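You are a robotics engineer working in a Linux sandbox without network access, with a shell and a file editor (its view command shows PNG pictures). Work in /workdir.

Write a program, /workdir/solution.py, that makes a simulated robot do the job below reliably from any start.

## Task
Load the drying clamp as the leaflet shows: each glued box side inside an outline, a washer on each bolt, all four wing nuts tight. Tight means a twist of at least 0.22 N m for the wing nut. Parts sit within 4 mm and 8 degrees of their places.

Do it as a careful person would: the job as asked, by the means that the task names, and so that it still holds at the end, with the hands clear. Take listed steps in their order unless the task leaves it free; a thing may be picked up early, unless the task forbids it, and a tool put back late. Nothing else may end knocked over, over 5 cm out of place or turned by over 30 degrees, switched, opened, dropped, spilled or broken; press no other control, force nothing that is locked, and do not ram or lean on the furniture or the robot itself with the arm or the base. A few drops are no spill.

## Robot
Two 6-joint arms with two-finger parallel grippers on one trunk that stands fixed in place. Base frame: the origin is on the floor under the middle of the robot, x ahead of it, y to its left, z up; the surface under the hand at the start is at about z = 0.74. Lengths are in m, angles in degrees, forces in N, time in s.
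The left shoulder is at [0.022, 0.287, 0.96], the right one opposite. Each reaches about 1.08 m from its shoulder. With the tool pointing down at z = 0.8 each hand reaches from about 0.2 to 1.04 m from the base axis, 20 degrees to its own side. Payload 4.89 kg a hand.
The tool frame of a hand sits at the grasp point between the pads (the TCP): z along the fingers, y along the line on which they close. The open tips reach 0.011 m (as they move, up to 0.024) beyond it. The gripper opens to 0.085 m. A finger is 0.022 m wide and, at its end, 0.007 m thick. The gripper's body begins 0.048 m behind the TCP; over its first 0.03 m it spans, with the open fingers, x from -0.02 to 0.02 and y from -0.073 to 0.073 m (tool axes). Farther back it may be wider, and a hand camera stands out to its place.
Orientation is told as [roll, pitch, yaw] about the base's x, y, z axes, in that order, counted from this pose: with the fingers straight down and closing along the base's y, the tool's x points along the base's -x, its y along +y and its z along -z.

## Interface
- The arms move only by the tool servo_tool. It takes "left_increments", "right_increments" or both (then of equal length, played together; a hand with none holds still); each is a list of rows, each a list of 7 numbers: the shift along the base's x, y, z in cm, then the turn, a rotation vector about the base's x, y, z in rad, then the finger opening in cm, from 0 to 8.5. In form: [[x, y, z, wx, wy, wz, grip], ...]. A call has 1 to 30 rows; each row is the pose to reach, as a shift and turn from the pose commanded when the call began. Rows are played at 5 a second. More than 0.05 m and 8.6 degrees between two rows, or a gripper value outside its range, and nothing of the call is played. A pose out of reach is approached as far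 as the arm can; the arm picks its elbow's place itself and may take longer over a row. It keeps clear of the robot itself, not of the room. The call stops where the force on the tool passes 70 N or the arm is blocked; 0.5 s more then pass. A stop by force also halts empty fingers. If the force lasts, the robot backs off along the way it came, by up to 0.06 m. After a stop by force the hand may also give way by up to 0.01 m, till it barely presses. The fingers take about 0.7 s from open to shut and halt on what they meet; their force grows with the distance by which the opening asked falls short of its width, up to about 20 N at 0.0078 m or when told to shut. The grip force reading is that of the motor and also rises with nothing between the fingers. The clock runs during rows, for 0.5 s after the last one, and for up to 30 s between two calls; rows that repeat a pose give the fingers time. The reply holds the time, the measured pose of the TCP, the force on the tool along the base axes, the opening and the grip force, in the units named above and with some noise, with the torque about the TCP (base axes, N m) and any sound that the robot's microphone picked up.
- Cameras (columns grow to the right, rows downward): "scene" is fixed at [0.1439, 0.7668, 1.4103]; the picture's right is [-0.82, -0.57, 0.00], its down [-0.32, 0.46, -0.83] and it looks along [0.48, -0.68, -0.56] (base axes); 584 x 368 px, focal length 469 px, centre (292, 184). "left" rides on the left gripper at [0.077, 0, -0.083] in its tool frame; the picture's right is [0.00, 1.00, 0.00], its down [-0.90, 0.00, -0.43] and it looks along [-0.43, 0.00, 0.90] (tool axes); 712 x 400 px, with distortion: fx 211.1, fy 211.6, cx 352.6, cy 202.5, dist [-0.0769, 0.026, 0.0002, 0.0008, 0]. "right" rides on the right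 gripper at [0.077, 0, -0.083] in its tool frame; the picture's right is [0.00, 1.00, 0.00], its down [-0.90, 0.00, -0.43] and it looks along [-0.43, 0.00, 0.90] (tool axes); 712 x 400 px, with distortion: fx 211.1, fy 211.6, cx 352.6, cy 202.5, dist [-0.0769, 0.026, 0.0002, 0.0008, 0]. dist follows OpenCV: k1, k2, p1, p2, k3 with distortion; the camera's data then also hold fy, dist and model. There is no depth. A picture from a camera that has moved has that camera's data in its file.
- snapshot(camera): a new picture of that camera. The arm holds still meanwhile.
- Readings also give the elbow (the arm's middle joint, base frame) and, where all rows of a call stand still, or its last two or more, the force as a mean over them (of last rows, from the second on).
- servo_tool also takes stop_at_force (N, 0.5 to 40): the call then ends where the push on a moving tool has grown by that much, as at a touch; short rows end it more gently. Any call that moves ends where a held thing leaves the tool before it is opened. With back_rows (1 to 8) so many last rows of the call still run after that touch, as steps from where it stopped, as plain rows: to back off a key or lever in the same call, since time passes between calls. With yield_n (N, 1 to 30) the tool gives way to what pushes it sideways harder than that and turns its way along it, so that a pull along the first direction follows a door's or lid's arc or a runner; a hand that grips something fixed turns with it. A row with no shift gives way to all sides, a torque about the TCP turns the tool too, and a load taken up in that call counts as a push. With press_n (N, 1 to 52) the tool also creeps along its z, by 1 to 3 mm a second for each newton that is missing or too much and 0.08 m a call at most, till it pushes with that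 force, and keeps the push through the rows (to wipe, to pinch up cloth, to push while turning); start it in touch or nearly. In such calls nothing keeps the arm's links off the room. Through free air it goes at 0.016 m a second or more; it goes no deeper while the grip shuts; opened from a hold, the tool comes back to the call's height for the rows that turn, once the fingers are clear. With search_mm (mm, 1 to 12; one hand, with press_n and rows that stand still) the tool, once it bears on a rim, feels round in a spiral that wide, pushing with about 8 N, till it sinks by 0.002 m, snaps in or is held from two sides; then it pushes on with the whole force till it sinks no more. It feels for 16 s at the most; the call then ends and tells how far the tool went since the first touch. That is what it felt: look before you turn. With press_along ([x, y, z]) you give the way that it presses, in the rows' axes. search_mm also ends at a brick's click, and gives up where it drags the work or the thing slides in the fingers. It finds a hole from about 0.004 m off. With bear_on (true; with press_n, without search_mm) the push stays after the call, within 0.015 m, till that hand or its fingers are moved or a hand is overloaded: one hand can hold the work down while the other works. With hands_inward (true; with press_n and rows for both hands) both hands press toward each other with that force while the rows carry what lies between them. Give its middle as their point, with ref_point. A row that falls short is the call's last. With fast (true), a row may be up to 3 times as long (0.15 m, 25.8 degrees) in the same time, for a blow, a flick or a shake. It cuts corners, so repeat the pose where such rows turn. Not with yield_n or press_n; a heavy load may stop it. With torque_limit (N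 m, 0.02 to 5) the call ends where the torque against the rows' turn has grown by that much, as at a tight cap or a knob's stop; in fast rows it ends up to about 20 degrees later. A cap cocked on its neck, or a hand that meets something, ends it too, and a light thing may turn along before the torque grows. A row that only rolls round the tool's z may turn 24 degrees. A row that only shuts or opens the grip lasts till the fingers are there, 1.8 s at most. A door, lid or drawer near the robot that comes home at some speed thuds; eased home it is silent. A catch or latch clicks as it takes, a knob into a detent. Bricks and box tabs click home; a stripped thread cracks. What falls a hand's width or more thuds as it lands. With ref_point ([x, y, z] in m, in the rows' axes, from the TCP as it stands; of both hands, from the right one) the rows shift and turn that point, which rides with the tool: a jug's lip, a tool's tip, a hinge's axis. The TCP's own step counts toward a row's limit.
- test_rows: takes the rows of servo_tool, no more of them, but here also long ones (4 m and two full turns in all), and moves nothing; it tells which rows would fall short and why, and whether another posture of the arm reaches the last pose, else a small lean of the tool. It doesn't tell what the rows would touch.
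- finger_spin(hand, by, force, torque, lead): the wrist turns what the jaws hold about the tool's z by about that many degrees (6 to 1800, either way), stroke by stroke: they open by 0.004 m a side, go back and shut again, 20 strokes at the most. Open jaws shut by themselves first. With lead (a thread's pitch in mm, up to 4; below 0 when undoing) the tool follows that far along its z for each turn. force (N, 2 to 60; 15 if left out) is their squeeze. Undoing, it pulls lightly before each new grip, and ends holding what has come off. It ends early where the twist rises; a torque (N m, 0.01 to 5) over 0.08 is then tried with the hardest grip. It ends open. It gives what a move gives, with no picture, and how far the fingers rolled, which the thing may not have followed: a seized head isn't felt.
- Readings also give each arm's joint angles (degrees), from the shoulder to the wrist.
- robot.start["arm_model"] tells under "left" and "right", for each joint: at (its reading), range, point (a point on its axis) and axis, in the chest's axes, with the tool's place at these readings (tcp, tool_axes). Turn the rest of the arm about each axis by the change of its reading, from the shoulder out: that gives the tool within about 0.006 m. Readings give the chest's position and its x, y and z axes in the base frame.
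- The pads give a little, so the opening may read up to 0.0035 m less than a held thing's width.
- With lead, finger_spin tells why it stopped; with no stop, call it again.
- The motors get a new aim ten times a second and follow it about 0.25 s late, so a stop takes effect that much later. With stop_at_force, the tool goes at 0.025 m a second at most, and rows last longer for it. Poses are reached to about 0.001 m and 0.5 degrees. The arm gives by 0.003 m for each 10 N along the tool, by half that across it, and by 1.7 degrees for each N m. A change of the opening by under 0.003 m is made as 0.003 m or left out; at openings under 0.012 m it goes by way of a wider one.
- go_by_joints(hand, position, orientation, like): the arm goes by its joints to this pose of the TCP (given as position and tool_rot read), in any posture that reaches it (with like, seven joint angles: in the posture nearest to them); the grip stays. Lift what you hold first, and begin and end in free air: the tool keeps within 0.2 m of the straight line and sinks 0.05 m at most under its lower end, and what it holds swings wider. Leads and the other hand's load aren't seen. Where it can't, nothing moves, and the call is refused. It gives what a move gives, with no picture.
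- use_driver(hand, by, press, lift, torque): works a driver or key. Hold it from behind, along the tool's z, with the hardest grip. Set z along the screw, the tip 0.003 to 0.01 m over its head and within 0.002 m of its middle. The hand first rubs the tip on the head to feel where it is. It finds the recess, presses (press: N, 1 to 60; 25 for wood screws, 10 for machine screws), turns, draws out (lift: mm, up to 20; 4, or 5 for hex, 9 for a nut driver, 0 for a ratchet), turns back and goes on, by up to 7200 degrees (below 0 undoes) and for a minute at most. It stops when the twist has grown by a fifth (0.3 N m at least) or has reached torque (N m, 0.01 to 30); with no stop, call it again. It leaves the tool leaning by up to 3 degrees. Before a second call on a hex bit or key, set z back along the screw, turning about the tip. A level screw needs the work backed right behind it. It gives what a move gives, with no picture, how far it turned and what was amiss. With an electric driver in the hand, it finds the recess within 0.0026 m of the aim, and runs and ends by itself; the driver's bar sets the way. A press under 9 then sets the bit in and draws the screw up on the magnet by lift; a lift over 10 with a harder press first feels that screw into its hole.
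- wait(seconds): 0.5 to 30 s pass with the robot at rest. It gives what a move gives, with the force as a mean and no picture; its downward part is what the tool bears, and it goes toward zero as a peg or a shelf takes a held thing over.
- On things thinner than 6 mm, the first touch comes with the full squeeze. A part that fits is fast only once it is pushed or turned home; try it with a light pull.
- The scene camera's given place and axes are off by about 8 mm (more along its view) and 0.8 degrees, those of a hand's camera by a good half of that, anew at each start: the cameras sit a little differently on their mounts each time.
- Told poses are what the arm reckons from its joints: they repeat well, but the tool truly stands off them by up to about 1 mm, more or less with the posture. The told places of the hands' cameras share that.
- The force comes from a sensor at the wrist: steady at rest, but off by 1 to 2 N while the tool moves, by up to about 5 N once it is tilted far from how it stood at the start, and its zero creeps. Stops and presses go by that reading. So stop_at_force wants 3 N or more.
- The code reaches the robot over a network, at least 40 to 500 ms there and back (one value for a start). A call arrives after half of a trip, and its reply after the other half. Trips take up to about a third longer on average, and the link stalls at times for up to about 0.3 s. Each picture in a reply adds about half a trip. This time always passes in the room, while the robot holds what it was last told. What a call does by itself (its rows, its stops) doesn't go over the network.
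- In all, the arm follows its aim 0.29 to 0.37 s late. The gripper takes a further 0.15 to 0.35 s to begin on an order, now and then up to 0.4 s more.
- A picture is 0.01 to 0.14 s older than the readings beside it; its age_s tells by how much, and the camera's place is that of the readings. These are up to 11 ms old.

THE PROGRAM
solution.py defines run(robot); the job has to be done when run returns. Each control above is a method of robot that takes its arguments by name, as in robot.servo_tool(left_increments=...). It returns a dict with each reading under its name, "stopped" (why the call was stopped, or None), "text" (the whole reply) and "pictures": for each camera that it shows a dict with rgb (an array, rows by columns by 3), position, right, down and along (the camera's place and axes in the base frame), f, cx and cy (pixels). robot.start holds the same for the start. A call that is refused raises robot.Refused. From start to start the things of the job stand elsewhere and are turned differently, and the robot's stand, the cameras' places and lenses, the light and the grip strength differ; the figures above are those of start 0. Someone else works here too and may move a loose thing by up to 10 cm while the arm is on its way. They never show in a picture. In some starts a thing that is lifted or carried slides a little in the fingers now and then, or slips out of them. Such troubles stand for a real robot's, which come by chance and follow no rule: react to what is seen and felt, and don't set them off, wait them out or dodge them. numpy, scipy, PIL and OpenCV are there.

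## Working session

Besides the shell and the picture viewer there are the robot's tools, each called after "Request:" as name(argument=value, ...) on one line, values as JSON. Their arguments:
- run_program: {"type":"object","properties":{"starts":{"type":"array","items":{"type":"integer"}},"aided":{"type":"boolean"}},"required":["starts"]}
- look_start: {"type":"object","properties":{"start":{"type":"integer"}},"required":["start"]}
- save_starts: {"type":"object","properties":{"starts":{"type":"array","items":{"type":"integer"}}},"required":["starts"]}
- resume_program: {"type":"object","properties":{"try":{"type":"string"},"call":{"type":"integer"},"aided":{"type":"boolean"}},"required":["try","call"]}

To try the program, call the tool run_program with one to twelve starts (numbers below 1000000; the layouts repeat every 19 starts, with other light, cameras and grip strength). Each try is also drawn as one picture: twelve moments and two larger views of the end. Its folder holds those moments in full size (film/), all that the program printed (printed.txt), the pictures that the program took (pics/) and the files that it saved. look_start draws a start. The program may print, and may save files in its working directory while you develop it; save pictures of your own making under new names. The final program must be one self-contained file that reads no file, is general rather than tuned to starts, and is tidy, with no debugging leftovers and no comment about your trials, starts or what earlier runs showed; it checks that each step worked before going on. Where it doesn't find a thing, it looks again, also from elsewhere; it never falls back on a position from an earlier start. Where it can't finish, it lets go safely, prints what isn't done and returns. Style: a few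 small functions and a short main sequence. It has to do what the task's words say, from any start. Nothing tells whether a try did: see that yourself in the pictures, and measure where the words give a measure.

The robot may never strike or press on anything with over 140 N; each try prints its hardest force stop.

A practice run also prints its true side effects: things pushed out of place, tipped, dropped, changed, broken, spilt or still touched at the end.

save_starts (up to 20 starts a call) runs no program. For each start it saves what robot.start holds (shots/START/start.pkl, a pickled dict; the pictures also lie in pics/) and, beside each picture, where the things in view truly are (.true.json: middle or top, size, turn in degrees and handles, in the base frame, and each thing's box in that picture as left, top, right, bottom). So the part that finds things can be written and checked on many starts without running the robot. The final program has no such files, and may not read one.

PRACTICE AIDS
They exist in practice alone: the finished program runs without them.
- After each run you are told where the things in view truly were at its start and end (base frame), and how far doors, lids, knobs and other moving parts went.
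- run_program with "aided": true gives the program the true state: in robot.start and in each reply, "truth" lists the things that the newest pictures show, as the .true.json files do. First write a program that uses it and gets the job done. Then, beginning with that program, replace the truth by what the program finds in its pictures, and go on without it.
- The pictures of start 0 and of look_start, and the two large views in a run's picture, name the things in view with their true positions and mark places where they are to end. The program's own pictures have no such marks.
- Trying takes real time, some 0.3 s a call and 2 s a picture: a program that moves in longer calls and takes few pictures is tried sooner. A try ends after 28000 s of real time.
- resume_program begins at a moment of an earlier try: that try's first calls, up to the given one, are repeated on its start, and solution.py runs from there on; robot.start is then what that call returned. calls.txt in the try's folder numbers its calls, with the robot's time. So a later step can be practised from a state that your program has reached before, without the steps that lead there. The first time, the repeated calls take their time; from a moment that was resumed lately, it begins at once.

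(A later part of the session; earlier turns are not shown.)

Request:
run_program(starts=[61,62,63,64,65,66,67,69,75,77,78,79])

```text
start 61: the program ran to its end; ended at 2382 s after 1139 calls; force stops 0; side effects: none; picture: runs/021_start61/film.png
truly, at the start (base frame, m): drying clamp base middle [0.694, -0.003, 0.788], turned -92.0 degrees; glued box side middle [0.651, -0.19, 0.752], turned -90.0 degrees; glued box side middle [0.549, -0.154, 0.752], turned -4.0 degrees; white caul middle [0.782, 0.423, 0.754], turned -59.0 degrees; glued box side middle [0.651, -0.278, 0.752], turned -90.0 degrees; glued box side middle [0.556, -0.278, 0.752], turned -90.0 degrees; white caul middle [0.552, 0.396, 0.754], turned -120.0 degrees; glued box side middle [0.651, -0.393, 0.752], turned 22.0 degrees; glued box side middle [0.556, -0.366, 0.752], turned -90.0 degrees; white caul middle [0.771, -0.22, 0.754], turned -90.0 degrees; beech batten middle [0.763, 0.22, 0.755], turned -90.0 degrees; beech batten middle [0.763, 0.164, 0.755], turned -90.0 degrees; washer middle [0.748, -0.34, 0.755], turned -90.0 degrees; washer middle [0.748, -0.392, 0.755], turned -90.0 degrees; washer middle [0.803, -0.34, 0.755], turned -90.0 degrees; washer middle [0.803, -0.392, 0.755], turned -90.0 degrees
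truly, at the end (base frame, m): drying clamp base middle [0.693, -0.002, 0.788], turned -93.0 degrees; glued box side middle [0.691, -0.051, 0.777], turned -92.0 degrees; white caul middle [0.694, -0.004, 0.792], turned -93.0 degrees; glued box side middle [0.69, -0.05, 0.76], turned -92.0 degrees; white caul middle [0.694, -0.003, 0.81], turned -93.0 degrees; white caul middle [0.694, -0.003, 0.774], turned -92.0 degrees; beech batten middle [0.696, 0.045, 0.816], turned -93.0 degrees; beech batten middle [0.691, -0.051, 0.816], turned -93.0 degrees; washer middle [0.742, -0.053, 0.826], turned -85.0 degrees; washer middle [0.64, -0.049, 0.826], turned -83.0 degrees; washer middle [0.746, 0.043, 0.826], turned -83.0 degrees; washer middle [0.644, 0.047, 0.826], turned -84.0 degrees; wing nut middle [0.746, 0.043, 0.838], turned 55.0 degrees; wing nut middle [0.742, -0.053, 0.837], turned 64.0 degrees; wing nut middle [0.644, 0.048, 0.838], turned 154.0 degrees; wing nut middle [0.64, -0.048, 0.837], turned -65.0 degrees
Mishap: the box side slipped out of the fingers.
Mishap: a wing nut is not where it was.
Mishap: the fingers missed a wing nut.
Mishap: no wing nut was found that can be picked up.
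The clamp is loaded and its four wing nuts are tight.

start 62: the program ran to its end; ended at 1200 s after 468 calls; force stops 0; side effects: none; picture: runs/021_start62/film.png
truly, at the start (base frame, m): drying clamp base middle [0.722, -0.009, 0.788], turned -88.0 degrees; glued box side middle [0.65, -0.163, 0.752], turned -12.0 degrees; glued box side middle [0.549, -0.161, 0.752], turned -177.0 degrees; white caul middle [0.804, 0.4, 0.754], turned -5.0 degrees; glued box side middle [0.645, -0.333, 0.752], turned -94.0 degrees; glued box side middle [0.448, -0.43, 0.746], turned -102.0 degrees; white caul middle [0.566, 0.344, 0.754], turned -14.0 degrees; glued box side middle [0.658, -0.417, 0.752], turned -119.0 degrees; glued box side middle [0.556, -0.431, 0.75], turned 166.0 degrees; white caul middle [0.771, -0.22, 0.754], turned -90.0 degrees; beech batten middle [0.763, 0.22, 0.755], turned -90.0 degrees; beech batten middle [0.763, 0.164, 0.755], turned -90.0 degrees; washer middle [0.748, -0.34, 0.755], turned -90.0 degrees; washer middle [0.748, -0.392, 0.755], turned -90.0 degrees; washer middle [0.803, -0.34, 0.755], turned -90.0 degrees; washer middle [0.803, -0.392, 0.755], turned -90.0 degrees
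truly, at the end (base frame, m): drying clamp base middle [0.722, -0.009, 0.788], turned -88.0 degrees; glued box side middle [0.721, 0.039, 0.778], turned -88.0 degrees; white caul middle [0.722, -0.009, 0.792], turned -88.0 degrees; glued box side middle [0.721, 0.039, 0.76], turned -88.0 degrees; glued box side middle [0.723, -0.056, 0.796], turned -89.0 degrees; white caul middle [0.723, -0.009, 0.774], turned -89.0 degrees; glued box side middle [0.721, 0.04, 0.796], turned 92.0 degrees; white caul middle [0.772, -0.219, 0.754], turned -90.0 degrees; beech batten middle [0.763, 0.22, 0.755], turned -90.0 degrees; beech batten middle [0.763, 0.164, 0.755], turned -90.0 degrees; washer middle [0.749, -0.34, 0.755], turned -90.0 degrees; washer middle [0.749, -0.392, 0.755], turned -90.0 degrees; washer middle [0.804, -0.34, 0.755], turned -90.0 degrees; washer middle [0.804, -0.392, 0.755], turned -90.0 degrees; wing nut middle [0.532, 0.219, 0.754], turned -86.0 degrees; wing nut middle [0.639, 0.124, 0.747], turned 157.0 degrees
Mishap: no caul was found that can be picked up.
Mishap: no caul was found that can be picked up.
Mishap: no caul was found that can be picked up.
Mishap: no caul was found that can be picked up.
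Mishap: no caul was found that can be picked up.
Mishap: no caul was found that can be picked up.
Mishap: no caul was found that can be picked up.
Mishap: no caul was found that can be picked up.
Not done, as no caul was found that can be picked up: 8 of 15 parts ar

start 63: the program ran to its end; ended at 2218 s after 997 calls; force stops 0; side effects: none; picture: runs/021_start63/film.png
truly, at the start (base frame, m): drying clamp base middle [0.713, -0.117, 0.788], turned -17.0 degrees; glued box side middle [0.689, -0.287, 0.752], turned -92.0 degrees; glued box side middle [0.595, -0.284, 0.752], turned -92.0 degrees; white caul middle [0.843, 0.288, 0.754], turned -81.0 degrees; glued box side middle [0.687, -0.375, 0.752], turned -92.0 degrees; glued box side middle [0.592, -0.372, 0.752], turned -92.0 degrees; white caul middle [0.59, 0.279, 0.754], turned 58.0 degrees; glued box side middle [0.709, -0.494, 0.752], turned 0.0 degrees; glued box side middle [0.623, -0.538, 0.75], turned 112.0 degrees; white caul middle [0.809, -0.32, 0.754], turned -92.0 degrees; beech batten middle [0.798, 0.011, 0.749], turned -88.0 degrees; beech batten middle [0.813, 0.064, 0.755], turned -90.0 degrees; washer middle [0.782, -0.44, 0.755], turned -92.0 degrees; washer middle [0.78, -0.492, 0.755], turned -92.0 degrees; washer middle [0.837, -0.442, 0.755], turned -92.0 degrees; washer middle [0.835, -0.494, 0.755], turned -92.0 degrees
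truly, at the end (base frame, m): drying clamp base middle [0.711, -0.116, 0.788], turned -17.0 degrees; white caul middle [0.712, -0.116, 0.792], turned 163.0 degrees; white caul middle [0.712, -0.117, 0.809], turned -17.0 degrees; white caul middle [0.712, -0.116, 0.774], turned -17.0 degrees; beech batten middle [0.758, -0.13, 0.816], turned 163.0 degrees; beech batten middle [0.666, -0.103, 0.816], turned 163.0 degrees; washer middle [0.681, -0.053, 0.826], turned -29.0 degrees; washer middle [0.651, -0.151, 0.826], turned -30.0 degrees; washer middle [0.772, -0.082, 0.826], turned -43.0 degrees; washer middle [0.743, -0.179, 0.826], turned -30.0 degrees; wing nut middle [0.651, -0.151, 0.837], turned 178.0 degrees; wing nut middle [0.772, -0.081, 0.837], turned 64.0 degrees; wing nut middle [0.742, -0.179, 0.837], turned -42.0 degrees; wing nut middle [0.68, -0.053, 0.837], turned -93.0 degrees; small yellow t-shirt middle [0.569, 0.637, 0.772], its own corners (two of the hem, then the upper outer ends) [[0.478, 0.607, 0.746], [0.564, 0.599, 0.742], [0.643, 0.566, 0.743], [0.537, 0.732, 0.741]], the middle of its top edge [0.658, 0.683, 0.747], 23% lying open; panel board middle [0.714, -0.376, 0.747], turned -92.0 degrees
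The clamp is loaded and its four wing nuts are tight.

start 64: the program ran to its end; ended at 2326 s after 1050 calls; force stops 1, the hardest at 70 N; side effects: none; picture: runs/021_start64/film.png
truly, at the start (base frame, m): drying clamp base middle [0.615, -0.058, 0.788], turned 179.0 degrees; glued box side middle [0.618, -0.193, 0.752], turned 5.0 degrees; glued box side middle [0.492, -0.213, 0.752], turned -84.0 degrees; white caul middle [0.767, 0.352, 0.754], turned 128.0 degrees; glued box side middle [0.576, -0.337, 0.752], turned -7.0 degrees; glued box side middle [0.492, -0.349, 0.752], turned -64.0 degrees; white caul middle [0.532, 0.333, 0.754], turned -44.0 degrees; glued box side middle [0.615, -0.477, 0.751], turned -141.0 degrees; glued box side middle [0.497, -0.486, 0.75], turned -103.0 degrees; white caul middle [0.721, -0.27, 0.754], turned -90.0 degrees; beech batten middle [0.713, 0.17, 0.755], turned -90.0 degrees; beech batten middle [0.695, 0.084, 0.753], turned -90.0 degrees; washer middle [0.698, -0.39, 0.755], turned -90.0 degrees; washer middle [0.698, -0.442, 0.755], turned -90.0 degrees; washer middle [0.753, -0.39, 0.755], turned -90.0 degrees; washer middle [0.753, -0.442, 0.755], turned -90.0 degrees
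truly, at the end (base frame, m): drying clamp base middle [0.614, -0.057, 0.788], turned 179.0 degrees; white caul middle [0.614, -0.057, 0.792], turned -1.0 degrees; white caul middle [0.613, -0.057, 0.809], turned 179.0 degrees; white caul middle [0.614, -0.057, 0.774], turned -1.0 degrees; beech batten middle [0.661, -0.057, 0.816], turned 179.0 degrees; beech batten middle [0.565, -0.056, 0.816], turned -1.0 degrees; washer middle [0.661, -0.109, 0.826], turned -10.0 degrees; washer middle [0.565, -0.107, 0.826], turned -12.0 degrees; washer middle [0.662, -0.007, 0.826], turned -11.0 degrees; washer middle [0.567, -0.006, 0.826], turned 5.0 degrees; wing nut middle [0.661, -0.109, 0.837], turned -156.0 degrees; wing nut middle [0.663, -0.007, 0.837], turned 133.0 degrees; wing nut middle [0.565, -0.107, 0.837], turned 53.0 degrees; wing nut middle [0.567, -0.005, 0.837], turned -28.0 degrees; small yellow t-shirt middle [0.469, 0.687, 0.772], its own corners (two of the hem, then the upper outer ends) [[0.378, 0.657, 0.746], [0.464, 0.649, 0.742], [0.543, 0.616, 0.743], [0.437, 0.782, 0.741]], the middle of its top edge [0.558, 0.733, 0.747], 23% lying open; panel board middle [0.628, -0.328, 0.747], turned -90.0 degrees
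Mishap: the left arm was stopped: stopped in row 6 (left hand): the he
The clamp is loaded and its four wing nuts are tight.

start 65: the program ran to its end; ended at 2534 s after 1097 calls; force stops 0; side effects: none; picture: runs/021_start65/film.png
truly, at the start (base frame, m): drying clamp base middle [0.829, 0.003, 0.788], turned -89.0 degrees; glued box side middle [0.746, -0.151, 0.752], turned -136.0 degrees; glued box side middle [0.656, -0.19, 0.752], turned -90.0 degrees; white caul middle [0.896, 0.401, 0.754], turned 133.0 degrees; glued box side middle [0.751, -0.278, 0.752], turned -90.0 degrees; glued box side middle [0.649, -0.269, 0.752], turned -107.0 degrees; white caul middle [0.681, 0.375, 0.754], turned -12.0 degrees; glued box side middle [0.773, -0.364, 0.752], turned -176.0 degrees; glued box side middle [0.6, -0.391, 0.75], turned -66.0 degrees; white caul middle [0.871, -0.22, 0.754], turned -90.0 degrees; beech batten middle [0.861, 0.221, 0.755], turned -90.0 degrees; beech batten middle [0.83, 0.127, 0.749], turned -91.0 degrees; washer middle [0.848, -0.34, 0.755], turned -90.0 degrees; washer middle [0.848, -0.392, 0.755], turned -90.0 degrees; washer middle [0.903, -0.34, 0.755], turned -90.0 degrees; washer middle [0.903, -0.392, 0.755], turned -90.0 degrees
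truly, at the end (base frame, m): drying clamp base middle [0.828, 0.002, 0.788], turned -89.0 degrees; white caul middle [0.828, 0.001, 0.792], turned 91.0 degrees; white caul middle [0.828, 0.001, 0.81], turned -89.0 degrees; white caul middle [0.828, 0.002, 0.774], turned -89.0 degrees; beech batten middle [0.826, 0.049, 0.816], turned -89.0 degrees; beech batten middle [0.829, -0.047, 0.816], turned -89.0 degrees; washer middle [0.879, -0.046, 0.826], turned -81.0 degrees; washer middle [0.777, -0.047, 0.826], turned -80.0 degrees; washer middle [0.878, 0.051, 0.826], turned 80.0 degrees; washer middle [0.776, 0.048, 0.826], turned -80.0 degrees; wing nut middle [0.778, -0.047, 0.837], turned 57.0 degrees; wing nut middle [0.878, 0.051, 0.838], turned -64.0 degrees; wing nut middle [0.88, -0.045, 0.838], turned 121.0 degrees; wing nut middle [0.776, 0.049, 0.837], turned -100.0 degrees; small yellow t-shirt middle [0.619, 0.737, 0.772], its own corners (two of the hem, then the upper outer ends) [[0.528, 0.707, 0.746], [0.615, 0.698, 0.742], [0.694, 0.666, 0.743], [0.587, 0.832, 0.741]], the middle of its top edge [0.708, 0.783, 0.747], 23% lying open
Mishap: the fingers met something beside a batten.
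The clamp is loaded and its four wing nuts are tight.

start 66: the program ran to its end; ended at 2612 s after 1118 calls; force stops 0; side effects: none; picture: runs/021_start66/film.png
truly, at the start (base frame, m): drying clamp base middle [0.725, -0.027, 0.788], turned 5.0 degrees; glued box side middle [0.748, -0.206, 0.752], turned -90.0 degrees; glued box side middle [0.653, -0.207, 0.752], turned -90.0 degrees; white caul middle [0.91, 0.407, 0.754], turned 65.0 degrees; glued box side middle [0.748, -0.294, 0.752], turned -90.0 degrees; glued box side middle [0.653, -0.295, 0.752], turned -90.0 degrees; white caul middle [0.626, 0.371, 0.754], turned 125.0 degrees; glued box side middle [0.775, -0.388, 0.752], turned -72.0 degrees; glued box side middle [0.487, -0.395, 0.746], turned -104.0 degrees; white caul middle [0.868, -0.236, 0.754], turned -90.0 degrees; beech batten middle [0.827, 0.18, 0.755], turned 41.0 degrees; beech batten middle [0.872, -0.001, 0.749], turned -176.0 degrees; washer middle [0.845, -0.356, 0.755], turned -90.0 degrees; washer middle [0.845, -0.408, 0.755], turned -90.0 degrees; washer middle [0.9, -0.356, 0.755], turned -90.0 degrees; washer middle [0.9, -0.408, 0.755], turned -90.0 degrees
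truly, at the end (base frame, m): drying clamp base middle [0.724, -0.023, 0.788], turned 4.0 degrees; glued box side middle [0.676, -0.026, 0.778], turned 4.0 degrees; white caul middle [0.723, -0.023, 0.81], turned 4.0 degrees; glued box side middle [0.676, -0.026, 0.76], turned 4.0 degrees; white caul middle [0.723, -0.023, 0.792], turned 4.0 degrees; glued box side middle [0.676, -0.026, 0.796], turned 4.0 degrees; white caul middle [0.724, -0.022, 0.774], turned 4.0 degrees; beech batten middle [0.771, -0.019, 0.816], turned 4.0 degrees; beech batten middle [0.676, -0.026, 0.817], turned -176.0 degrees; washer middle [0.775, -0.07, 0.826], turned -5.0 degrees; washer middle [0.673, 0.025, 0.827], turned -4.0 degrees; washer middle [0.768, 0.032, 0.826], turned -7.0 degrees; washer middle [0.679, -0.076, 0.827], turned 3.0 degrees; wing nut middle [0.768, 0.031, 0.837], turned 6.0 degrees; wing nut middle [0.775, -0.071, 0.837], turned 17.0 degrees; wing nut middle [0.68, -0.077, 0.838], turned 142.0 degrees
Mishap: a box side is not where it was.
Mishap: the clamp has been moved.
Mishap: the fingers lost a wing nut on its bolt.
Mishap: the clamp has been moved.
The clamp is loaded and its four wing nuts are tight.

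start 67: the program ran to its end; ended at 884 s after 323 calls; force stops 0; side effects: none; picture: runs/021_start67/film.png
truly, at the start (base frame, m): drying clamp base middle [0.697, -0.012, 0.788], turned -87.0 degrees; glued box side middle [0.651, -0.163, 0.752], turned -118.0 degrees; glued box side middle [0.556, -0.19, 0.752], turned -90.0 degrees; white caul middle [0.759, 0.359, 0.754], turned -91.0 degrees; glued box side middle [0.651, -0.278, 0.752], turned -90.0 degrees; glued box side middle [0.569, -0.281, 0.752], turned 164.0 degrees; white caul middle [0.571, 0.398, 0.754], turned 77.0 degrees; glued box side middle [0.67, -0.422, 0.752], turned -55.0 degrees; glued box side middle [0.482, -0.393, 0.749], turned -39.0 degrees; white caul middle [0.771, -0.22, 0.754], turned -90.0 degrees; beech batten middle [0.763, 0.22, 0.755], turned -90.0 degrees; beech batten middle [0.763, 0.164, 0.755], turned -90.0 degrees; washer middle [0.748, -0.34, 0.755], turned -90.0 degrees; washer middle [0.748, -0.392, 0.755], turned -90.0 degrees; washer middle [0.803, -0.34, 0.755], turned -90.0 degrees; washer middle [0.803, -0.392, 0.755], turned -90.0 degrees
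truly, at the end (base frame, m): drying clamp base middle [0.697, -0.012, 0.788], turned -87.0 degrees; glued box side middle [0.65, -0.162, 0.752], turned -118.0 degrees; glued box side middle [0.699, -0.06, 0.76], turned -88.0 degrees; white caul middle [0.759, 0.359, 0.754], turned -91.0 degrees; glued box side middle [0.695, 0.036, 0.76], turned -87.0 degrees; glued box side middle [0.569, -0.281, 0.752], turned 164.0 degrees; white caul middle [0.555, 0.334, 0.754], turned 76.0 degrees; glued box side middle [0.67, -0.422, 0.752], turned -55.0 degrees; glued box side middle [0.482, -0.393, 0.749], turned -39.0 degrees; white caul middle [0.733, -0.126, 0.804], turned -89.0 degrees; beech batten middle [0.763, 0.22, 0.755], turned -90.0 degrees; beech batten middle [0.763, 0.164, 0.755], turned -90.0 degrees; washer middle [0.748, -0.34, 0.755], turned -90.0 degrees; washer middle [0.748, -0.392, 0.755], turned -90.0 degrees; washer middle [0.803, -0.34, 0.755], turned -90.0 degrees; washer middle [0.803, -0.392, 0.755], turned -90.0 degrees
Mishap: a box side is not where it was.
Mishap: the right arm was stopped: stopped in row 8 (right hand): the 
Mishap: the right arm was stopped: stopped in row 6 (right hand): the 
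Mishap: the fingers met something beside a caul.
Mishap: the fingers met something beside a caul.
Mishap: no caul was found that can be picked up.
Mishap: no caul was found that can be picked up.
Mishap: no caul was found that can be picked up.
Mishap: no caul was found that can be picked up.
Not done, as no caul was found that can be picked up: 2 of 15 parts ar

start 69: the program ran to its end; ended at 2861 s after 1208 calls; force stops 0; side effects: none; picture: runs/021_start69/film.png
truly, at the start (base frame, m): drying clamp base middle [0.805, 0.019, 0.788], turned -88.0 degrees; glued box side middle [0.749, -0.155, 0.752], turned -151.0 degrees; glued box side middle [0.653, -0.168, 0.752], turned 29.0 degrees; white caul middle [0.931, 0.405, 0.754], turned 145.0 degrees; glued box side middle [0.744, -0.276, 0.752], turned -93.0 degrees; glued box side middle [0.649, -0.271, 0.752], turned -93.0 degrees; white caul middle [0.696, 0.396, 0.754], turned 94.0 degrees; glued box side middle [0.751, -0.389, 0.752], turned 137.0 degrees; glued box side middle [0.617, -0.411, 0.752], turned -126.0 degrees; white caul middle [0.867, -0.224, 0.754], turned -93.0 degrees; beech batten middle [0.863, 0.22, 0.755], turned -90.0 degrees; beech batten middle [0.863, 0.164, 0.755], turned -90.0 degrees; washer middle [0.838, -0.343, 0.755], turned -93.0 degrees; washer middle [0.835, -0.395, 0.755], turned -93.0 degrees; washer middle [0.893, -0.346, 0.755], turned -93.0 degrees; washer middle [0.89, -0.398, 0.755], turned -93.0 degrees
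truly, at the end (base frame, m): drying clamp base middle [0.803, 0.02, 0.788], turned -88.0 degrees; glued box side middle [0.8, 0.066, 0.795], turned 92.0 degrees; white caul middle [0.802, 0.019, 0.81], turned 92.0 degrees; white caul middle [0.802, 0.02, 0.774], turned 92.0 degrees; glued box side middle [0.801, 0.068, 0.777], turned 92.0 degrees; white caul middle [0.802, 0.02, 0.792], turned -89.0 degrees; beech batten middle [0.801, 0.068, 0.816], turned -88.0 degrees; beech batten middle [0.803, -0.029, 0.816], turned -88.0 degrees; washer middle [0.854, -0.027, 0.826], turned -82.0 degrees; washer middle [0.752, -0.029, 0.826], turned -82.0 degrees; washer middle [0.852, 0.069, 0.826], turned 77.0 degrees; washer middle [0.75, 0.066, 0.826], turned -82.0 degrees; wing nut middle [0.852, 0.07, 0.837], turned -103.0 degrees; wing nut middle [0.753, -0.029, 0.837], turned 42.0 degrees; wing nut middle [0.855, -0.026, 0.838], turned 115.0 degrees; wing nut middle [0.75, 0.067, 0.837], turned -138.0 degrees
Mishap: the right arm was stopped: stopped in row 5 (right hand): the 
Mishap: a wing nut is not where it was.
Mishap: no wing nut was found that can be picked up.
Mishap: no wing nut was found that can be picked up.
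Mishap: no wing nut was found that can be picked up.
The clamp is loaded and its four wing nuts are tight.

start 75: the program ran to its end; ended at 2146 s after 978 calls; force stops 0; side effects: none; picture: runs/021_start75/film.png
truly, at the start (base frame, m): drying clamp base middle [0.837, -0.02, 0.788], turned -90.0 degrees; glued box side middle [0.851, -0.19, 0.752], turned -90.0 degrees; glued box side middle [0.769, -0.167, 0.752], turned 173.0 degrees; white caul middle [0.981, 0.408, 0.754], turned -51.0 degrees; glued box side middle [0.851, -0.278, 0.752], turned -90.0 degrees; glued box side middle [0.756, -0.278, 0.752], turned -90.0 degrees; white caul middle [0.766, 0.4, 0.754], turned -56.0 degrees; glued box side middle [0.882, -0.397, 0.752], turned 137.0 degrees; glued box side middle [0.704, -0.404, 0.751], turned -130.0 degrees; white caul middle [0.971, -0.22, 0.754], turned -90.0 degrees; beech batten middle [0.954, 0.215, 0.755], turned -92.0 degrees; beech batten middle [0.952, 0.159, 0.755], turned -92.0 degrees; washer middle [0.948, -0.34, 0.755], turned -90.0 degrees; washer middle [0.948, -0.392, 0.755], turned -90.0 degrees; washer middle [1.003, -0.342, 0.755], turned -90.0 degrees; washer middle [1.003, -0.394, 0.755], turned -90.0 degrees
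truly, at the end (base frame, m): drying clamp base middle [0.837, -0.02, 0.788], turned -91.0 degrees; white caul middle [0.837, -0.021, 0.81], turned -91.0 degrees; white caul middle [0.838, -0.02, 0.774], turned -91.0 degrees; white caul middle [0.837, -0.021, 0.792], turned -91.0 degrees; beech batten middle [0.838, 0.027, 0.816], turned -91.0 degrees; beech batten middle [0.835, -0.069, 0.816], turned -91.0 degrees; washer middle [0.887, -0.07, 0.826], turned -83.0 degrees; washer middle [0.787, 0.028, 0.826], turned -83.0 degrees; washer middle [0.889, 0.026, 0.826], turned -83.0 degrees; washer middle [0.785, -0.067, 0.826], turned -81.0 degrees; wing nut middle [0.786, 0.028, 0.838], turned -38.0 degrees; wing nut middle [0.785, -0.068, 0.837], turned -41.0 degrees; wing nut middle [0.888, 0.027, 0.838], turned 38.0 degrees; wing nut middle [0.887, -0.069, 0.837], turned 104.0 degrees
Mishap: a box side is not where it was.
The clamp is loaded and its four wing nuts are tight.

start 77: the program ran to its end; ended at 2599 s after 1126 calls; force stops 0; side effects: none; picture: runs/021_start77/film.png
truly, at the start (base frame, m): drying clamp base middle [0.705, 0.013, 0.788], turned 115.0 degrees; glued box side middle [0.651, -0.143, 0.752], turned -76.0 degrees; glued box side middle [0.556, -0.19, 0.752], turned -90.0 degrees; white caul middle [0.79, 0.316, 0.754], turned -176.0 degrees; glued box side middle [0.651, -0.278, 0.752], turned -90.0 degrees; glued box side middle [0.514, -0.439, 0.75], turned -67.0 degrees; white caul middle [0.535, 0.401, 0.754], turned -94.0 degrees; glued box side middle [0.651, -0.366, 0.752], turned -90.0 degrees; glued box side middle [0.556, -0.366, 0.752], turned -90.0 degrees; white caul middle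 [0.771, -0.22, 0.754], turned -90.0 degrees; beech batten middle [0.735, 0.217, 0.755], turned 93.0 degrees; beech batten middle [0.763, 0.164, 0.755], turned -90.0 degrees; washer middle [0.748, -0.34, 0.755], turned -90.0 degrees; washer middle [0.748, -0.392, 0.755], turned -90.0 degrees; washer middle [0.803, -0.34, 0.755], turned -90.0 degrees; washer middle [0.803, -0.392, 0.755], turned -90.0 degrees
truly, at the end (base frame, m): drying clamp base middle [0.705, 0.013, 0.788], turned 114.0 degrees; glued box side middle [0.686, 0.057, 0.76], turned -66.0 degrees; glued box side middle [0.685, 0.057, 0.796], turned -65.0 degrees; white caul middle [0.705, 0.013, 0.81], turned -65.0 degrees; white caul middle [0.705, 0.013, 0.792], turned -65.0 degrees; glued box side middle [0.685, 0.057, 0.778], turned -65.0 degrees; white caul middle [0.705, 0.014, 0.774], turned -65.0 degrees; beech batten middle [0.685, 0.056, 0.817], turned 115.0 degrees; beech batten middle [0.725, -0.03, 0.816], turned -66.0 degrees; washer middle [0.772, -0.01, 0.826], turned -66.0 degrees; washer middle [0.679, -0.052, 0.826], turned -66.0 degrees; washer middle [0.732, 0.078, 0.827], turned -66.0 degrees; washer middle [0.639, 0.036, 0.827], turned -66.0 degrees; wing nut middle [0.639, 0.036, 0.838], turned -135.0 degrees; wing nut middle [0.771, -0.009, 0.838], turned 17.0 degrees; wing nut middle [0.678, -0.051, 0.838], turned -53.0 degrees
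Mishap: the box side can't be brought to its place as it is held.
Mishap: the box side can't be brought to its place as it is held.
Mishap: the fingers missed a wing nut.
Mishap: the fingers missed a wing nut.
Mishap: no wing nut was found that can be picked up.
Mishap: no wing nut was found that can be picked up.
Mishap: no wing nut was found that can be picked up.
The clamp is loaded and its four wing nuts are tight.

start 78: the program ran to its end; ended at 2616 s after 1126 calls; force stops 0; side effects: none; picture: runs/021_start78/film.png
truly, at the start (base frame, m): drying clamp base middle [0.766, 0.011, 0.788], turned -87.0 degrees; glued box side middle [0.709, -0.151, 0.752], turned -175.0 degrees; glued box side middle [0.606, -0.19, 0.752], turned -90.0 degrees; white caul middle [0.829, 0.409, 0.754], turned -87.0 degrees; glued box side middle [0.701, -0.278, 0.752], turned -90.0 degrees; glued box side middle [0.606, -0.278, 0.752], turned -90.0 degrees; white caul middle [0.645, 0.373, 0.754], turned 94.0 degrees; glued box side middle [0.684, -0.403, 0.752], turned 27.0 degrees; glued box side middle [0.578, -0.426, 0.751], turned -42.0 degrees; white caul middle [0.821, -0.22, 0.754], turned -90.0 degrees; beech batten middle [0.813, 0.22, 0.755], turned -90.0 degrees; beech batten middle [0.813, 0.164, 0.755], turned -90.0 degrees; washer middle [0.798, -0.34, 0.755], turned -90.0 degrees; washer middle [0.798, -0.392, 0.755], turned -90.0 degrees; washer middle [0.853, -0.34, 0.755], turned -90.0 degrees; washer middle [0.853, -0.392, 0.755], turned -90.0 degrees
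truly, at the end (base frame, m): drying clamp base middle [0.764, 0.012, 0.788], turned -87.0 degrees; white caul middle [0.764, 0.011, 0.81], turned -87.0 degrees; white caul middle [0.764, 0.011, 0.774], turned 93.0 degrees; white caul middle [0.765, 0.012, 0.792], turned -87.0 degrees; beech batten middle [0.761, 0.059, 0.816], turned -87.0 degrees; beech batten middle [0.766, -0.036, 0.816], turned -87.0 degrees; washer middle [0.817, -0.035, 0.826], turned -95.0 degrees; washer middle [0.716, -0.039, 0.826], turned -78.0 degrees; washer middle [0.813, 0.061, 0.826], turned -78.0 degrees; washer middle [0.711, 0.056, 0.826], turned -78.0 degrees; wing nut middle [0.813, 0.062, 0.838], turned 39.0 degrees; wing nut middle [0.715, -0.039, 0.838], turned 95.0 degrees; wing nut middle [0.711, 0.057, 0.838], turned -174.0 degrees; wing nut middle [0.817, -0.034, 0.838], turned 113.0 degrees; small yellow t-shirt middle [0.569, 0.737, 0.772], its own corners (two of the hem, then the upper outer ends) [[0.478, 0.707, 0.746], [0.564, 0.699, 0.742], [0.643, 0.666, 0.743], [0.537, 0.832, 0.741]], the middle of its top edge [0.658, 0.783, 0.747], 23% lying open; caul board middle [0.728, 0.282, 0.743], turned -90.0 degrees
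Mishap: the left arm was stopped: stopped in row 7 (left hand): the he
Mishap: a wing nut is not where it was.
Mishap: no wing nut was found that can be picked up.
Mishap: no wing nut was found that can be picked up.
The clamp is loaded and its four wing nuts are tight.

start 79: the program ran to its end; ended at 2136 s after 1045 calls; force stops 0; side effects: none; picture: runs/021_start79/film.png
truly, at the start (base frame, m): drying clamp base middle [0.8, -0.092, 0.788], turned -171.0 degrees; glued box side middle [0.753, -0.271, 0.752], turned -50.0 degrees; glued box side middle [0.658, -0.271, 0.752], turned 76.0 degrees; white caul middle [0.901, 0.25, 0.754], turned -157.0 degrees; glued box side middle [0.751, -0.378, 0.752], turned -90.0 degrees; glued box side middle [0.625, -0.548, 0.749], turned 126.0 degrees; white caul middle [0.679, 0.294, 0.754], turned -45.0 degrees; glued box side middle [0.784, -0.449, 0.752], turned 76.0 degrees; glued box side middle [0.656, -0.438, 0.752], turned -15.0 degrees; white caul middle [0.871, -0.32, 0.754], turned -90.0 degrees; beech batten middle [0.863, 0.12, 0.755], turned -90.0 degrees; beech batten middle [0.863, 0.064, 0.755], turned -90.0 degrees; washer middle [0.848, -0.44, 0.755], turned -90.0 degrees; washer middle [0.848, -0.492, 0.755], turned -90.0 degrees; washer middle [0.903, -0.44, 0.755], turned -90.0 degrees; washer middle [0.903, -0.492, 0.755], turned -90.0 degrees
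truly, at the end (base frame, m): drying clamp base middle [0.798, -0.091, 0.788], turned -171.0 degrees; white caul middle [0.798, -0.091, 0.81], turned -171.0 degrees; white caul middle [0.798, -0.092, 0.792], turned -171.0 degrees; white caul middle [0.799, -0.091, 0.774], turned 9.0 degrees; beech batten middle [0.845, -0.084, 0.816], turned 9.0 degrees; beech batten middle [0.75, -0.099, 0.816], turned -171.0 degrees; washer middle [0.758, -0.149, 0.826], turned -3.0 degrees; washer middle [0.838, -0.033, 0.826], turned -2.0 degrees; washer middle [0.743, -0.049, 0.826], turned -20.0 degrees; wing nut middle [0.759, -0.149, 0.838], turned 104.0 degrees; wing nut middle [0.743, -0.048, 0.838], turned 100.0 degrees; wing nut middle [0.838, -0.033, 0.838], turned 8.0 degrees; wing nut middle [0.854, -0.134, 0.838], turned 62.0 degrees; small yellow t-shirt middle [0.619, 0.637, 0.772], its own corners (two of the hem, then the upper outer ends) [[0.528, 0.607, 0.746], [0.614, 0.599, 0.742], [0.693, 0.566, 0.743], [0.587, 0.732, 0.741]], the middle of its top edge [0.708, 0.683, 0.747], 23% lying open
Mishap: the fingers met something beside a box side.
Mishap: the left arm was stopped: stopped in row 6 (left hand): the he
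The clamp is loaded and its four wing nuts are tight.
```

```bash
cd /workdir/runs; for s in 61 63 64 65 66 69 75 77 78 79; do echo == $s; grep -h "profile [0-3]" 021_start$s/log.txt | cut -c1-110; grep -c tighten 021_start$s/log.txt; done
```

```text
== 61
#216 profile 0 [(0.0, 0.04), (1.0, 0.29), (2.3, 0.41)] 0.004
#219 profile 2 [(0.0, 0.02), (0.9, 0.35), (3.2, 0.49)] 0.005
#222 profile 1 [(0.0, -0.01), (0.9, 0.33), (2.7, 0.49)] 0.005
#225 profile 3 [(0.0, 0.18), (0.8, 0.36), (3.0, 0.37)] 0.004
11
== 63
#152 profile 0 [(0.0, -0.02), (0.8, 0.4)] 0.004
#155 profile 2 [(0.0, 0.03), (0.7, 0.46)] 0.004
#158 profile 1 [(0.0, 0.06), (0.9, 0.54)] 0.004
#161 profile 3 [(0.0, 0.04), (0.9, 0.26), (2.2, 0.76)] 0.004
11
== 64
#165 profile 0 [(0.0, -0.03), (1.0, 0.27), (2.8, 0.43)] 0.004
#168 profile 2 [(0.0, -0.03), (0.8, 0.36)] 0.004
#171 profile 1 [(0.0, 0.0), (0.8, 0.42)] 0.004
#174 profile 3 [(0.0, 0.0), (0.7, 0.2), (2.9, 0.32), (4.3, 0.33)] 0.004
12
== 65
#173 profile 0 [(0.0, 0.0), (0.6, 0.18), (3.1, 0.37)] 0.005
#176 profile 2 [(0.0, 0.02), (1.0, 0.25), (2.8, 0.35), (4.2, 0.36)] 0.005
#179 profile 1 [(0.0, 0.04), (1.0, 0.3), (3.3, 0.34), (4.7, 0.37)] 0.006
#182 profile 3 [(0.0, -0.03), (1.1, 0.25), (3.0, 0.35), (4.4, 0.36)] 0.005
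15
== 66
#220 profile 0 [(0.0, -0.05), (0.9, 0.24), (2.6, 0.47)] 0.004
#223 profile 2 [(0.0, -0.01), (1.4, 0.15), (2.8, 0.14), (4.6, 0.1)] 0.004
#226 profile 1 [(0.0, 0.02), (0.9, 0.31), (2.5, 0.51)] 0.005
#229 profile 3 [(0.0, 0.04), (1.0, 0.22), (2.1, 0.33), (4.6, 0.38)] 0.004
13
== 69
#209 profile 0 [(0.0, 0.04), (0.9, 0.38)] 0.004
#212 profile 2 [(0.0, 0.04), (0.9, 0.28), (2.9, 0.34), (4.4, 0.39)] 0.004
#215 profile 1 [(0.0, 0.17), (1.0, 0.43)] 0.004
#218 profile 3 [(0.0, 0.0), (1.0, 0.36)] 0.004
15
== 75
#154 profile 0 [(0.0, 0.0), (1.0, 0.33), (3.1, 0.5)] 0.004
#157 profile 2 [(0.0, 0.03), (0.7, 0.37)] 0.004
#160 profile 1 [(0.0, -0.02), (0.8, 0.31), (2.2, 0.59)] 0.005
#163 profile 3 [(0.0, 0.1), (0.9, 0.31), (2.4, 0.36), (3.8, 0.37)] 0.004
11
== 77
#218 profile 0 [(0.0, -0.09), (1.0, 0.23), (2.8, 0.47)] 0.005
#221 profile 2 [(0.0, -0.01), (1.2, 0.22), (2.9, 0.49)] 0.005
#224 profile 1 [(0.0, 0.01), (1.0, 0.3), (2.8, 0.43)] 0.005
#227 profile 3 [(0.0, -0.04), (1.2, 0.24), (2.1, 0.42)] 0.004
11
== 78
#206 profile 0 [(0.0, 0.0), (0.7, 0.29), (2.3, 0.6)] 0.005
#209 profile 2 [(0.0, 0.02), (1.0, 0.29), (2.8, 0.37)] 0.004
#212 profile 1 [(0.0, -0.01), (0.9, 0.33), (2.8, 0.52)] 0.004
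#215 profile 3 [(0.0, -0.07), (0.7, 0.2), (2.6, 0.31), (4.0, 0.31)] 0.004
13
== 79
#175 profile 0 [(0.0, -0.15), (0.9, 0.35), (1.9, 0.67)] 0.004
#178 profile 2 [(0.0, 0.03), (0.9, 0.37)] 0.004
#181 profile 1 [(0.0, -0.01), (0.8, 0.37)] 0.004
#184 profile 3 [(0.0, -0.09), (0.6, 0.17), (2.6, 0.44)] 0.004
15
```

```bash
cd /workdir/runs; grep -v "^#[0-9]* \(clamp\|hold\|put\|lies\|over\|picked\|confirm\)" 021_start62/log.txt | cut -c1-160 | head -80
```

```text
#5 calibrated left [3.2, 3.4, -8.9, 0.2, -0.1, 0.1] [0.723, -0.007, 0.754] 91.562 4
#10 calibrated right [-3.3, 0.2, 7.1, 0.0, -0.3, -0.0] [0.722, -0.009, 0.754] 91.609 4
#15 found caul [0.567, 0.346, 0.746] 166 0 0.825 False
#15 found caul [0.804, 0.401, 0.747] 175 0 0.817 False
#15 found batten [0.763, 0.165, 0.745] 90 1 0.831 False
#15 found batten [0.764, 0.221, 0.746] 90 0 0.821 False
#15 found wing nut [0.56, 0.165, 0.745] 89 1 0.627 False
#15 found wing nut [0.529, 0.221, 0.746] -87 1 0.623 True
#15 found wing nut [0.64, 0.125, 0.738] 156 26 0.614 True
#15 found wing nut [0.582, 0.208, 0.746] -102 1 0.508 True
#20 wall 0.603 [0.85, -0.007, 0.74]
#20 found box side [0.448, -0.431, 0.739] 77 1 0.941 False
#20 found box side [0.659, -0.418, 0.745] 61 0 0.882 False
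#20 found box side [0.651, -0.163, 0.746] 169 0 0.856 False
#20 found box side [0.55, -0.161, 0.746] 3 0 0.821 False
#20 found box side [0.557, -0.431, 0.744] 166 6 0.81 False
#20 found box side [0.646, -0.333, 0.745] 86 1 0.738 False
#20 found washer [0.804, -0.393, 0.753] 90 1 0.714 False
#20 found washer [0.749, -0.393, 0.754] 90 1 0.699 False
#20 found washer [0.804, -0.341, 0.753] 90 1 0.691 False
#20 found washer [0.749, -0.341, 0.753] 90 2 0.662 False
--- saved at call 55 stack 0 0
#20 plan right box side [0.646, -0.333, 0.745] [15.2, 0.3, 1.2, 1.4, 17.6, 0.0] 0
--- saved at call 79 stack 1 0
#25 plan right box side [0.659, -0.418, 0.745] [15.2, 0.3, 1.2, 1.4, 17.6] 0
--- saved at call 103 stack 2 0
#30 plan left caul [0.567, 0.346, 0.746] [1.2, 1.3] 0
--- saved at call 129 stack 3 0
#35 plan right box side [0.651, -0.163, 0.746] [15.2, 1.2, 1.4, 7.6] 0
--- saved at call 154 stack 4 0
#40 plan right box side [0.55, -0.161, 0.746] [15.2, 1.4, 7.6] 0
--- saved at call 177 stack 5 0
#45 plan left caul [0.804, 0.401, 0.747] [1.3] 0
--- saved at call 204 stack 6 0
#50 plan right box side [0.557, -0.431, 0.744] [15.2, 7.6] 12
--- saved at call 228 stack 7 0
#55 plan right box side [0.448, -0.431, 0.739] [15.2] 0
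--- saved at call 251 stack 8 0
Mishap: no caul was found that can be picked up.
#69 on clamp caul [0.025, -0.05, 36.086] 0.241 0.596 0
Mishap: no caul was found that can be picked up.
#83 on clamp caul [-0.053, -0.066, 35.436] 0.057 0.661 0
Mishap: no caul was found that can be picked up.
#97 on clamp caul [0.125, -0.141, 35.908] 0.263 0.571 0
Mishap: no caul was found that can be picked up.
#111 on clamp caul [-0.008, -0.003, 35.526] 0.071 0.667 0
Mishap: no caul was found that can be picked up.
#125 on clamp caul [0.206, -0.268, 35.901] 0.221 0.582 0
Mishap: no caul was found that can be picked up.
#139 on clamp caul [-0.156, -0.057, 35.484] 0.089 0.671 0
Mishap: no caul was found that can be picked up.
#153 on clamp caul [0.102, -0.151, 36.079] 0.266 0.57 0
Mishap: no caul was found that can be picked up.
Not done, as no caul was found that can be picked up: 8 of 15 parts are loaded, 0 of 4 wing nuts are on, and these aren't known to be tight.
```

```bash
cd /workdir/runs; cat 021_start67/log.txt | cut -c1-180 | sed -n 22,120p
```

```text
#20 found washer [0.803, -0.392, 0.754] 90 0 0.72 False
--- saved at call 55 stack 0 0
#20 plan right box side [0.651, -0.277, 0.746] [1.2, 0.7, 0.2, 1.3, 0.0] 0
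#22 confirm box side 0.381 0.034 1.0 [0.1, 0.1, -0.4, -0.4, -0.3, 0.1] 0.745
Mishap: a box side is not where it was.
#27 found box side [0.651, -0.162, 0.746] 62 1 0.842 False
#27 found box side [0.482, -0.392, 0.743] 141 5 0.814 False
#27 found box side [0.654, -0.339, 0.746] 91 0 0.78 False
#27 found box side [0.556, -0.189, 0.746] 90 0 0.779 False
#27 found box side [0.67, -0.42, 0.745] 125 7 0.777 False
#27 found box side [0.569, -0.28, 0.746] 164 0 0.731 False
#27 plan right box side [0.654, -0.339, 0.746] [0.7, 1.2, 0.1, 0.2, 1.3] 0
#29 confirm box side 0.902 0.897 1.0 [-0.0, -0.0, 0.1, -0.3, -0.6, 0.1] 0.746
#29 picked box side short -0.235 width 48.1 [0.6, 0.4, 0.8]
#30 hold box side [0.87, 0.86, 0.71, 0.87] 0.833 [0.6, -0.2, 0.3, -0.3, 0.2, -0.1] 48.1
#30 clamp 0.602 0.694 [-0.0, 0.1] 0.1
#30 put box side 0.452 [0.6, 0.1, 1.2]
#32 lies box side 0.735 1.0 [0.3, 0.1, 0.1, -2.8, -0.0, 0.5]
--- saved at call 98 stack 1 0
#32 plan right box side [0.556, -0.189, 0.746] [0.7, 1.2, 0.2, 1.3] 0
#34 confirm box side 0.78 0.796 1.0 [0.0, 0.2, 0.7, 0.2, 0.0, 0.1] 0.747
#34 picked box side short 0.235 width 48.1 [0.3, -0.1, 0.8]
#35 hold box side [0.86, 0.86, 0.81, 0.86] 0.833 [0.5, -0.7, -0.5, -0.2, 0.1, -0.5] 48.1
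#35 clamp 0.662 0.725 [-0.3, 0.3] -0.1
#35 put box side 0.407 [0.0, -0.2, 0.2]
#37 lies box side 0.804 1.0 [0.7, 0.7, 2.4, 0.2, 0.1, 0.0]
--- saved at call 122 stack 2 0
#37 plan right caul [0.771, -0.219, 0.746] [0.4, 0.1, 0.1] 0
#39 confirm caul 0.889 0.887 0.864 [-0.0, -0.1, -0.2, -0.1, 0.0, -0.0] 0.746
#39 picked caul short -2.304 width 11.8 [-0.4, 0.0, 2.2]
   [call 133 stopped: stopped in row 8 (right hand): the held thing left the tool; the commanded pose is now the measured one]
Mishap: the right arm was stopped: stopped in row 8 (right hand): the held thing left the tool; the commanded pose is now the measured one.
#44 found caul [0.77, -0.214, 0.746] 91 0 0.807 False
#44 plan right caul [0.77, -0.214, 0.746] [0.4, 0.1, 0.1] 0
#46 confirm caul 0.91 0.89 0.864 [0.1, -0.2, 0.2, -0.1, -0.0, 0.0] 0.746
#46 picked caul short -2.406 width 11.8 [0.9, -0.6, -0.5]
   [call 156 stopped: stopped in row 6 (right hand): the held thing left the tool; the commanded pose is now the measured one]
Mishap: the right arm was stopped: stopped in row 6 (right hand): the held thing left the tool; the commanded pose is now the measured one.
#55 on clamp caul [-113.337, -29.734, 47.878] 35.887 0.64 4
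#55 plan right caul [0.731, -0.12, 0.798] [0.1] 0
#57 confirm caul 0.786 0.817 0.847 [-0.1, 0.0, 0.2, -0.2, 0.1, -0.1] 0.798
#57 short 10.689 [0.9, 0.7, 2.0] [-0.25, 0.06, 0.11]
Mishap: the fingers met something beside a caul.
#66 on clamp caul [-113.314, -29.719, 47.861] 35.938 0.692 4
#66 plan right caul [0.731, -0.12, 0.798] [35.1] 0
#68 confirm caul 0.806 0.877 0.872 [0.0, -0.1, 0.2, -0.1, 0.2, 0.0] 0.798
#68 short 11.671 [1.5, 0.6, 1.5] [-0.17, 0.15, 0.14]
Mishap: the fingers met something beside a caul.
#77 on clamp caul [-113.196, -29.64, 48.155] 35.917 0.66 4
#79 confirm caul 0.818 0.833 0.917 [0.0, 0.5, 0.4, 0.1, 0.0, -0.2] 0.747
#79 shoved [0.57, 0.397, 0.747] [-5.553, -24.375, 0.0] 8.891 [-5.917, -25.004, 0.878] False [-0.4, 0.7, 1.0]
Mishap: no caul was found that can be picked up.
#84 found caul [0.57, 0.395, 0.746] 77 0 0.79 False
#84 found caul [0.759, 0.359, 0.746] 89 0 0.714 False
#86 confirm caul 0.83 0.846 0.916 [-0.5, 0.7, 0.9, 0.3, -0.1, 0.1] 0.747
#86 shoved [0.569, 0.394, 0.747] [-5.601, -24.365, 0.0] 8.471 [-5.969, -24.658, 0.398] False [-0.2, 0.5, 0.1]
Mishap: no caul was found that can be picked up.
#91 found caul [0.565, 0.374, 0.746] 77 0 0.735 False
#91 found caul [0.758, 0.358, 0.746] 89 0 0.719 False
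#93 confirm caul 0.843 0.834 0.921 [-0.1, 0.6, -0.1, 0.3, 0.1, -0.1] 0.746
#93 shoved [0.564, 0.374, 0.746] [-5.701, -24.341, 0.0] 9.065 [-6.356, -24.104, 0.104] False [-0.2, 0.1, 0.4]
Mishap: no caul was found that can be picked up.
#98 found caul [0.56, 0.353, 0.746] 76 0 0.775 False
#98 found caul [0.759, 0.358, 0.746] 89 0 0.702 False
#100 confirm caul 0.839 0.823 0.919 [-0.6, 0.6, 0.5, 0.5, 0.1, 0.0] 0.746
#100 shoved [0.56, 0.353, 0.746] [-5.842, -24.308, 0.0] 8.258 [-5.426, -24.348, 0.311] False [-0.6, 0.0, 0.2]
Mishap: no caul was found that can be picked up.
Not done, as no caul was found that can be picked up: 2 of 15 parts are loaded, 0 of 4 wing nuts are on, and these aren't known to be tight.
```

```bash
cd /workdir/dev; cat off.py t4.py; python3 t4.py 021_start62 15,16,17,18,19,20 1 2
```

```text
import pickle, sys, time, glob
sys.path.insert(0, '/workdir/dev')
from core import *
np.set_printoptions(suppress=True, linewidth=170)
def records(run):
    out = []
    with open(f'/workdir/runs/{run}/views.pkl', 'rb') as f:
        while True:
            try: out.append(pickle.load(f))
            except EOFError: return out
def view(r, mount=None):
    d = dict(r['pic']); d['rgb'] = cv2.imdecode(d['png'], 1)
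    return View(d, r['mount'] if mount is None else mount, r['tool'], r['width'], None)
def draw(v, items=(), scale=2, crop=None, label=None, screens=(), mask=False):
    im = cv2.resize(v.rgb.astype(np.uint8)[:, :, ::-1], None, fx=scale, fy=scale, interpolation=cv2.INTER_CUBIC)
    if mask:
        for p in v.gripper.prisms[:-2]:
            uv = v.project(carry(v.tool, np.array(p.edges(.002))[:, :3]))
            for q in (uv + .5)*scale - .5:
                if abs(q).max() < 5000: cv2.circle(im, tuple(np.round(q).astype(int)), 0, (0, 255, 255), -1)
    for it in items:
        shape, pose = it[:2]; col = it[2] if len(it) > 2 else (0, 0, 255)
        s = shape.seen_from(carry(np.linalg.inv(pose), v.camera[:3, 3]))
        P = carry(pose, s[:, :3]); P = P[v.shows(P)]
        for q in (v.project(P) + .5)*scale - .5: cv2.circle(im, tuple(np.round(q).astype(int)), 1 if scale > 2.5 else 0, col, -1)
    if crop is not None:
        if len(crop) == 2:
            c = v.project(np.array(crop[0], float)[None])[0]; h = crop[1]
            im = cv2.getRectSubPix(im, (int(2*h*scale), int(2*h*scale)), tuple((c*scale).round().clip(0, [im.shape[1]-1, im.shape[0]-1])))
        else: im = im[int(crop[1]*scale):int(crop[3]*scale), int(crop[0]*scale):int(crop[2]*scale)]
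    im = np.ascontiguousarray(im)
    if label: cv2.putText(im, label, (3, 14), 0, .45, (0, 0, 255), 1)
    return im
def sheet(ims, cols, out='/workdir/v/a.png'):
    h = max(i.shape[0] for i in ims); w = max(i.shape[1] for i in ims)
    ims = [cv2.copyMakeBorder(i, 0, h-i.shape[0], 0, w-i.shape[1], 0) for i in ims]
    while len(ims) % cols: ims.append(ims[0]*0)
    cv2.imwrite(out, np.vstack([np.hstack(ims[k:k+cols]) for k in range(0, len(ims), cols)]))
def fmt(p):
    return '%.4f %.4f %.4f ' % tuple(p[:3, 3]) + 'r%.1f p%.1f y%.2f' % tuple(Rotation.from_matrix(p[:3, :3]).as_euler('xyz', degrees=True))
def true_base(recs):
    b = [t for r in recs for t in r['truth'] if 'base' in t['name']][0]
    return level(*b['centre'][:2], .752, b['yaw']*DEG)
from off import *
# usage: t4.py RUN i,j,k [scale] [cols]   (indices as in the notes: #n = record n-1)
run=sys.argv[1]; idx=[int(x)-1 for x in sys.argv[2].split(',')]
recs=records(run)
ims=[draw(view(recs[i]),scale=float(sys.argv[3]) if len(sys.argv)>3 else 1,label=f"#{i+1} {recs[i]['side']} {recs[i]['tag']}") for i in idx]
sheet(ims,int(sys.argv[4]) if len(sys.argv)>4 else 2)
```

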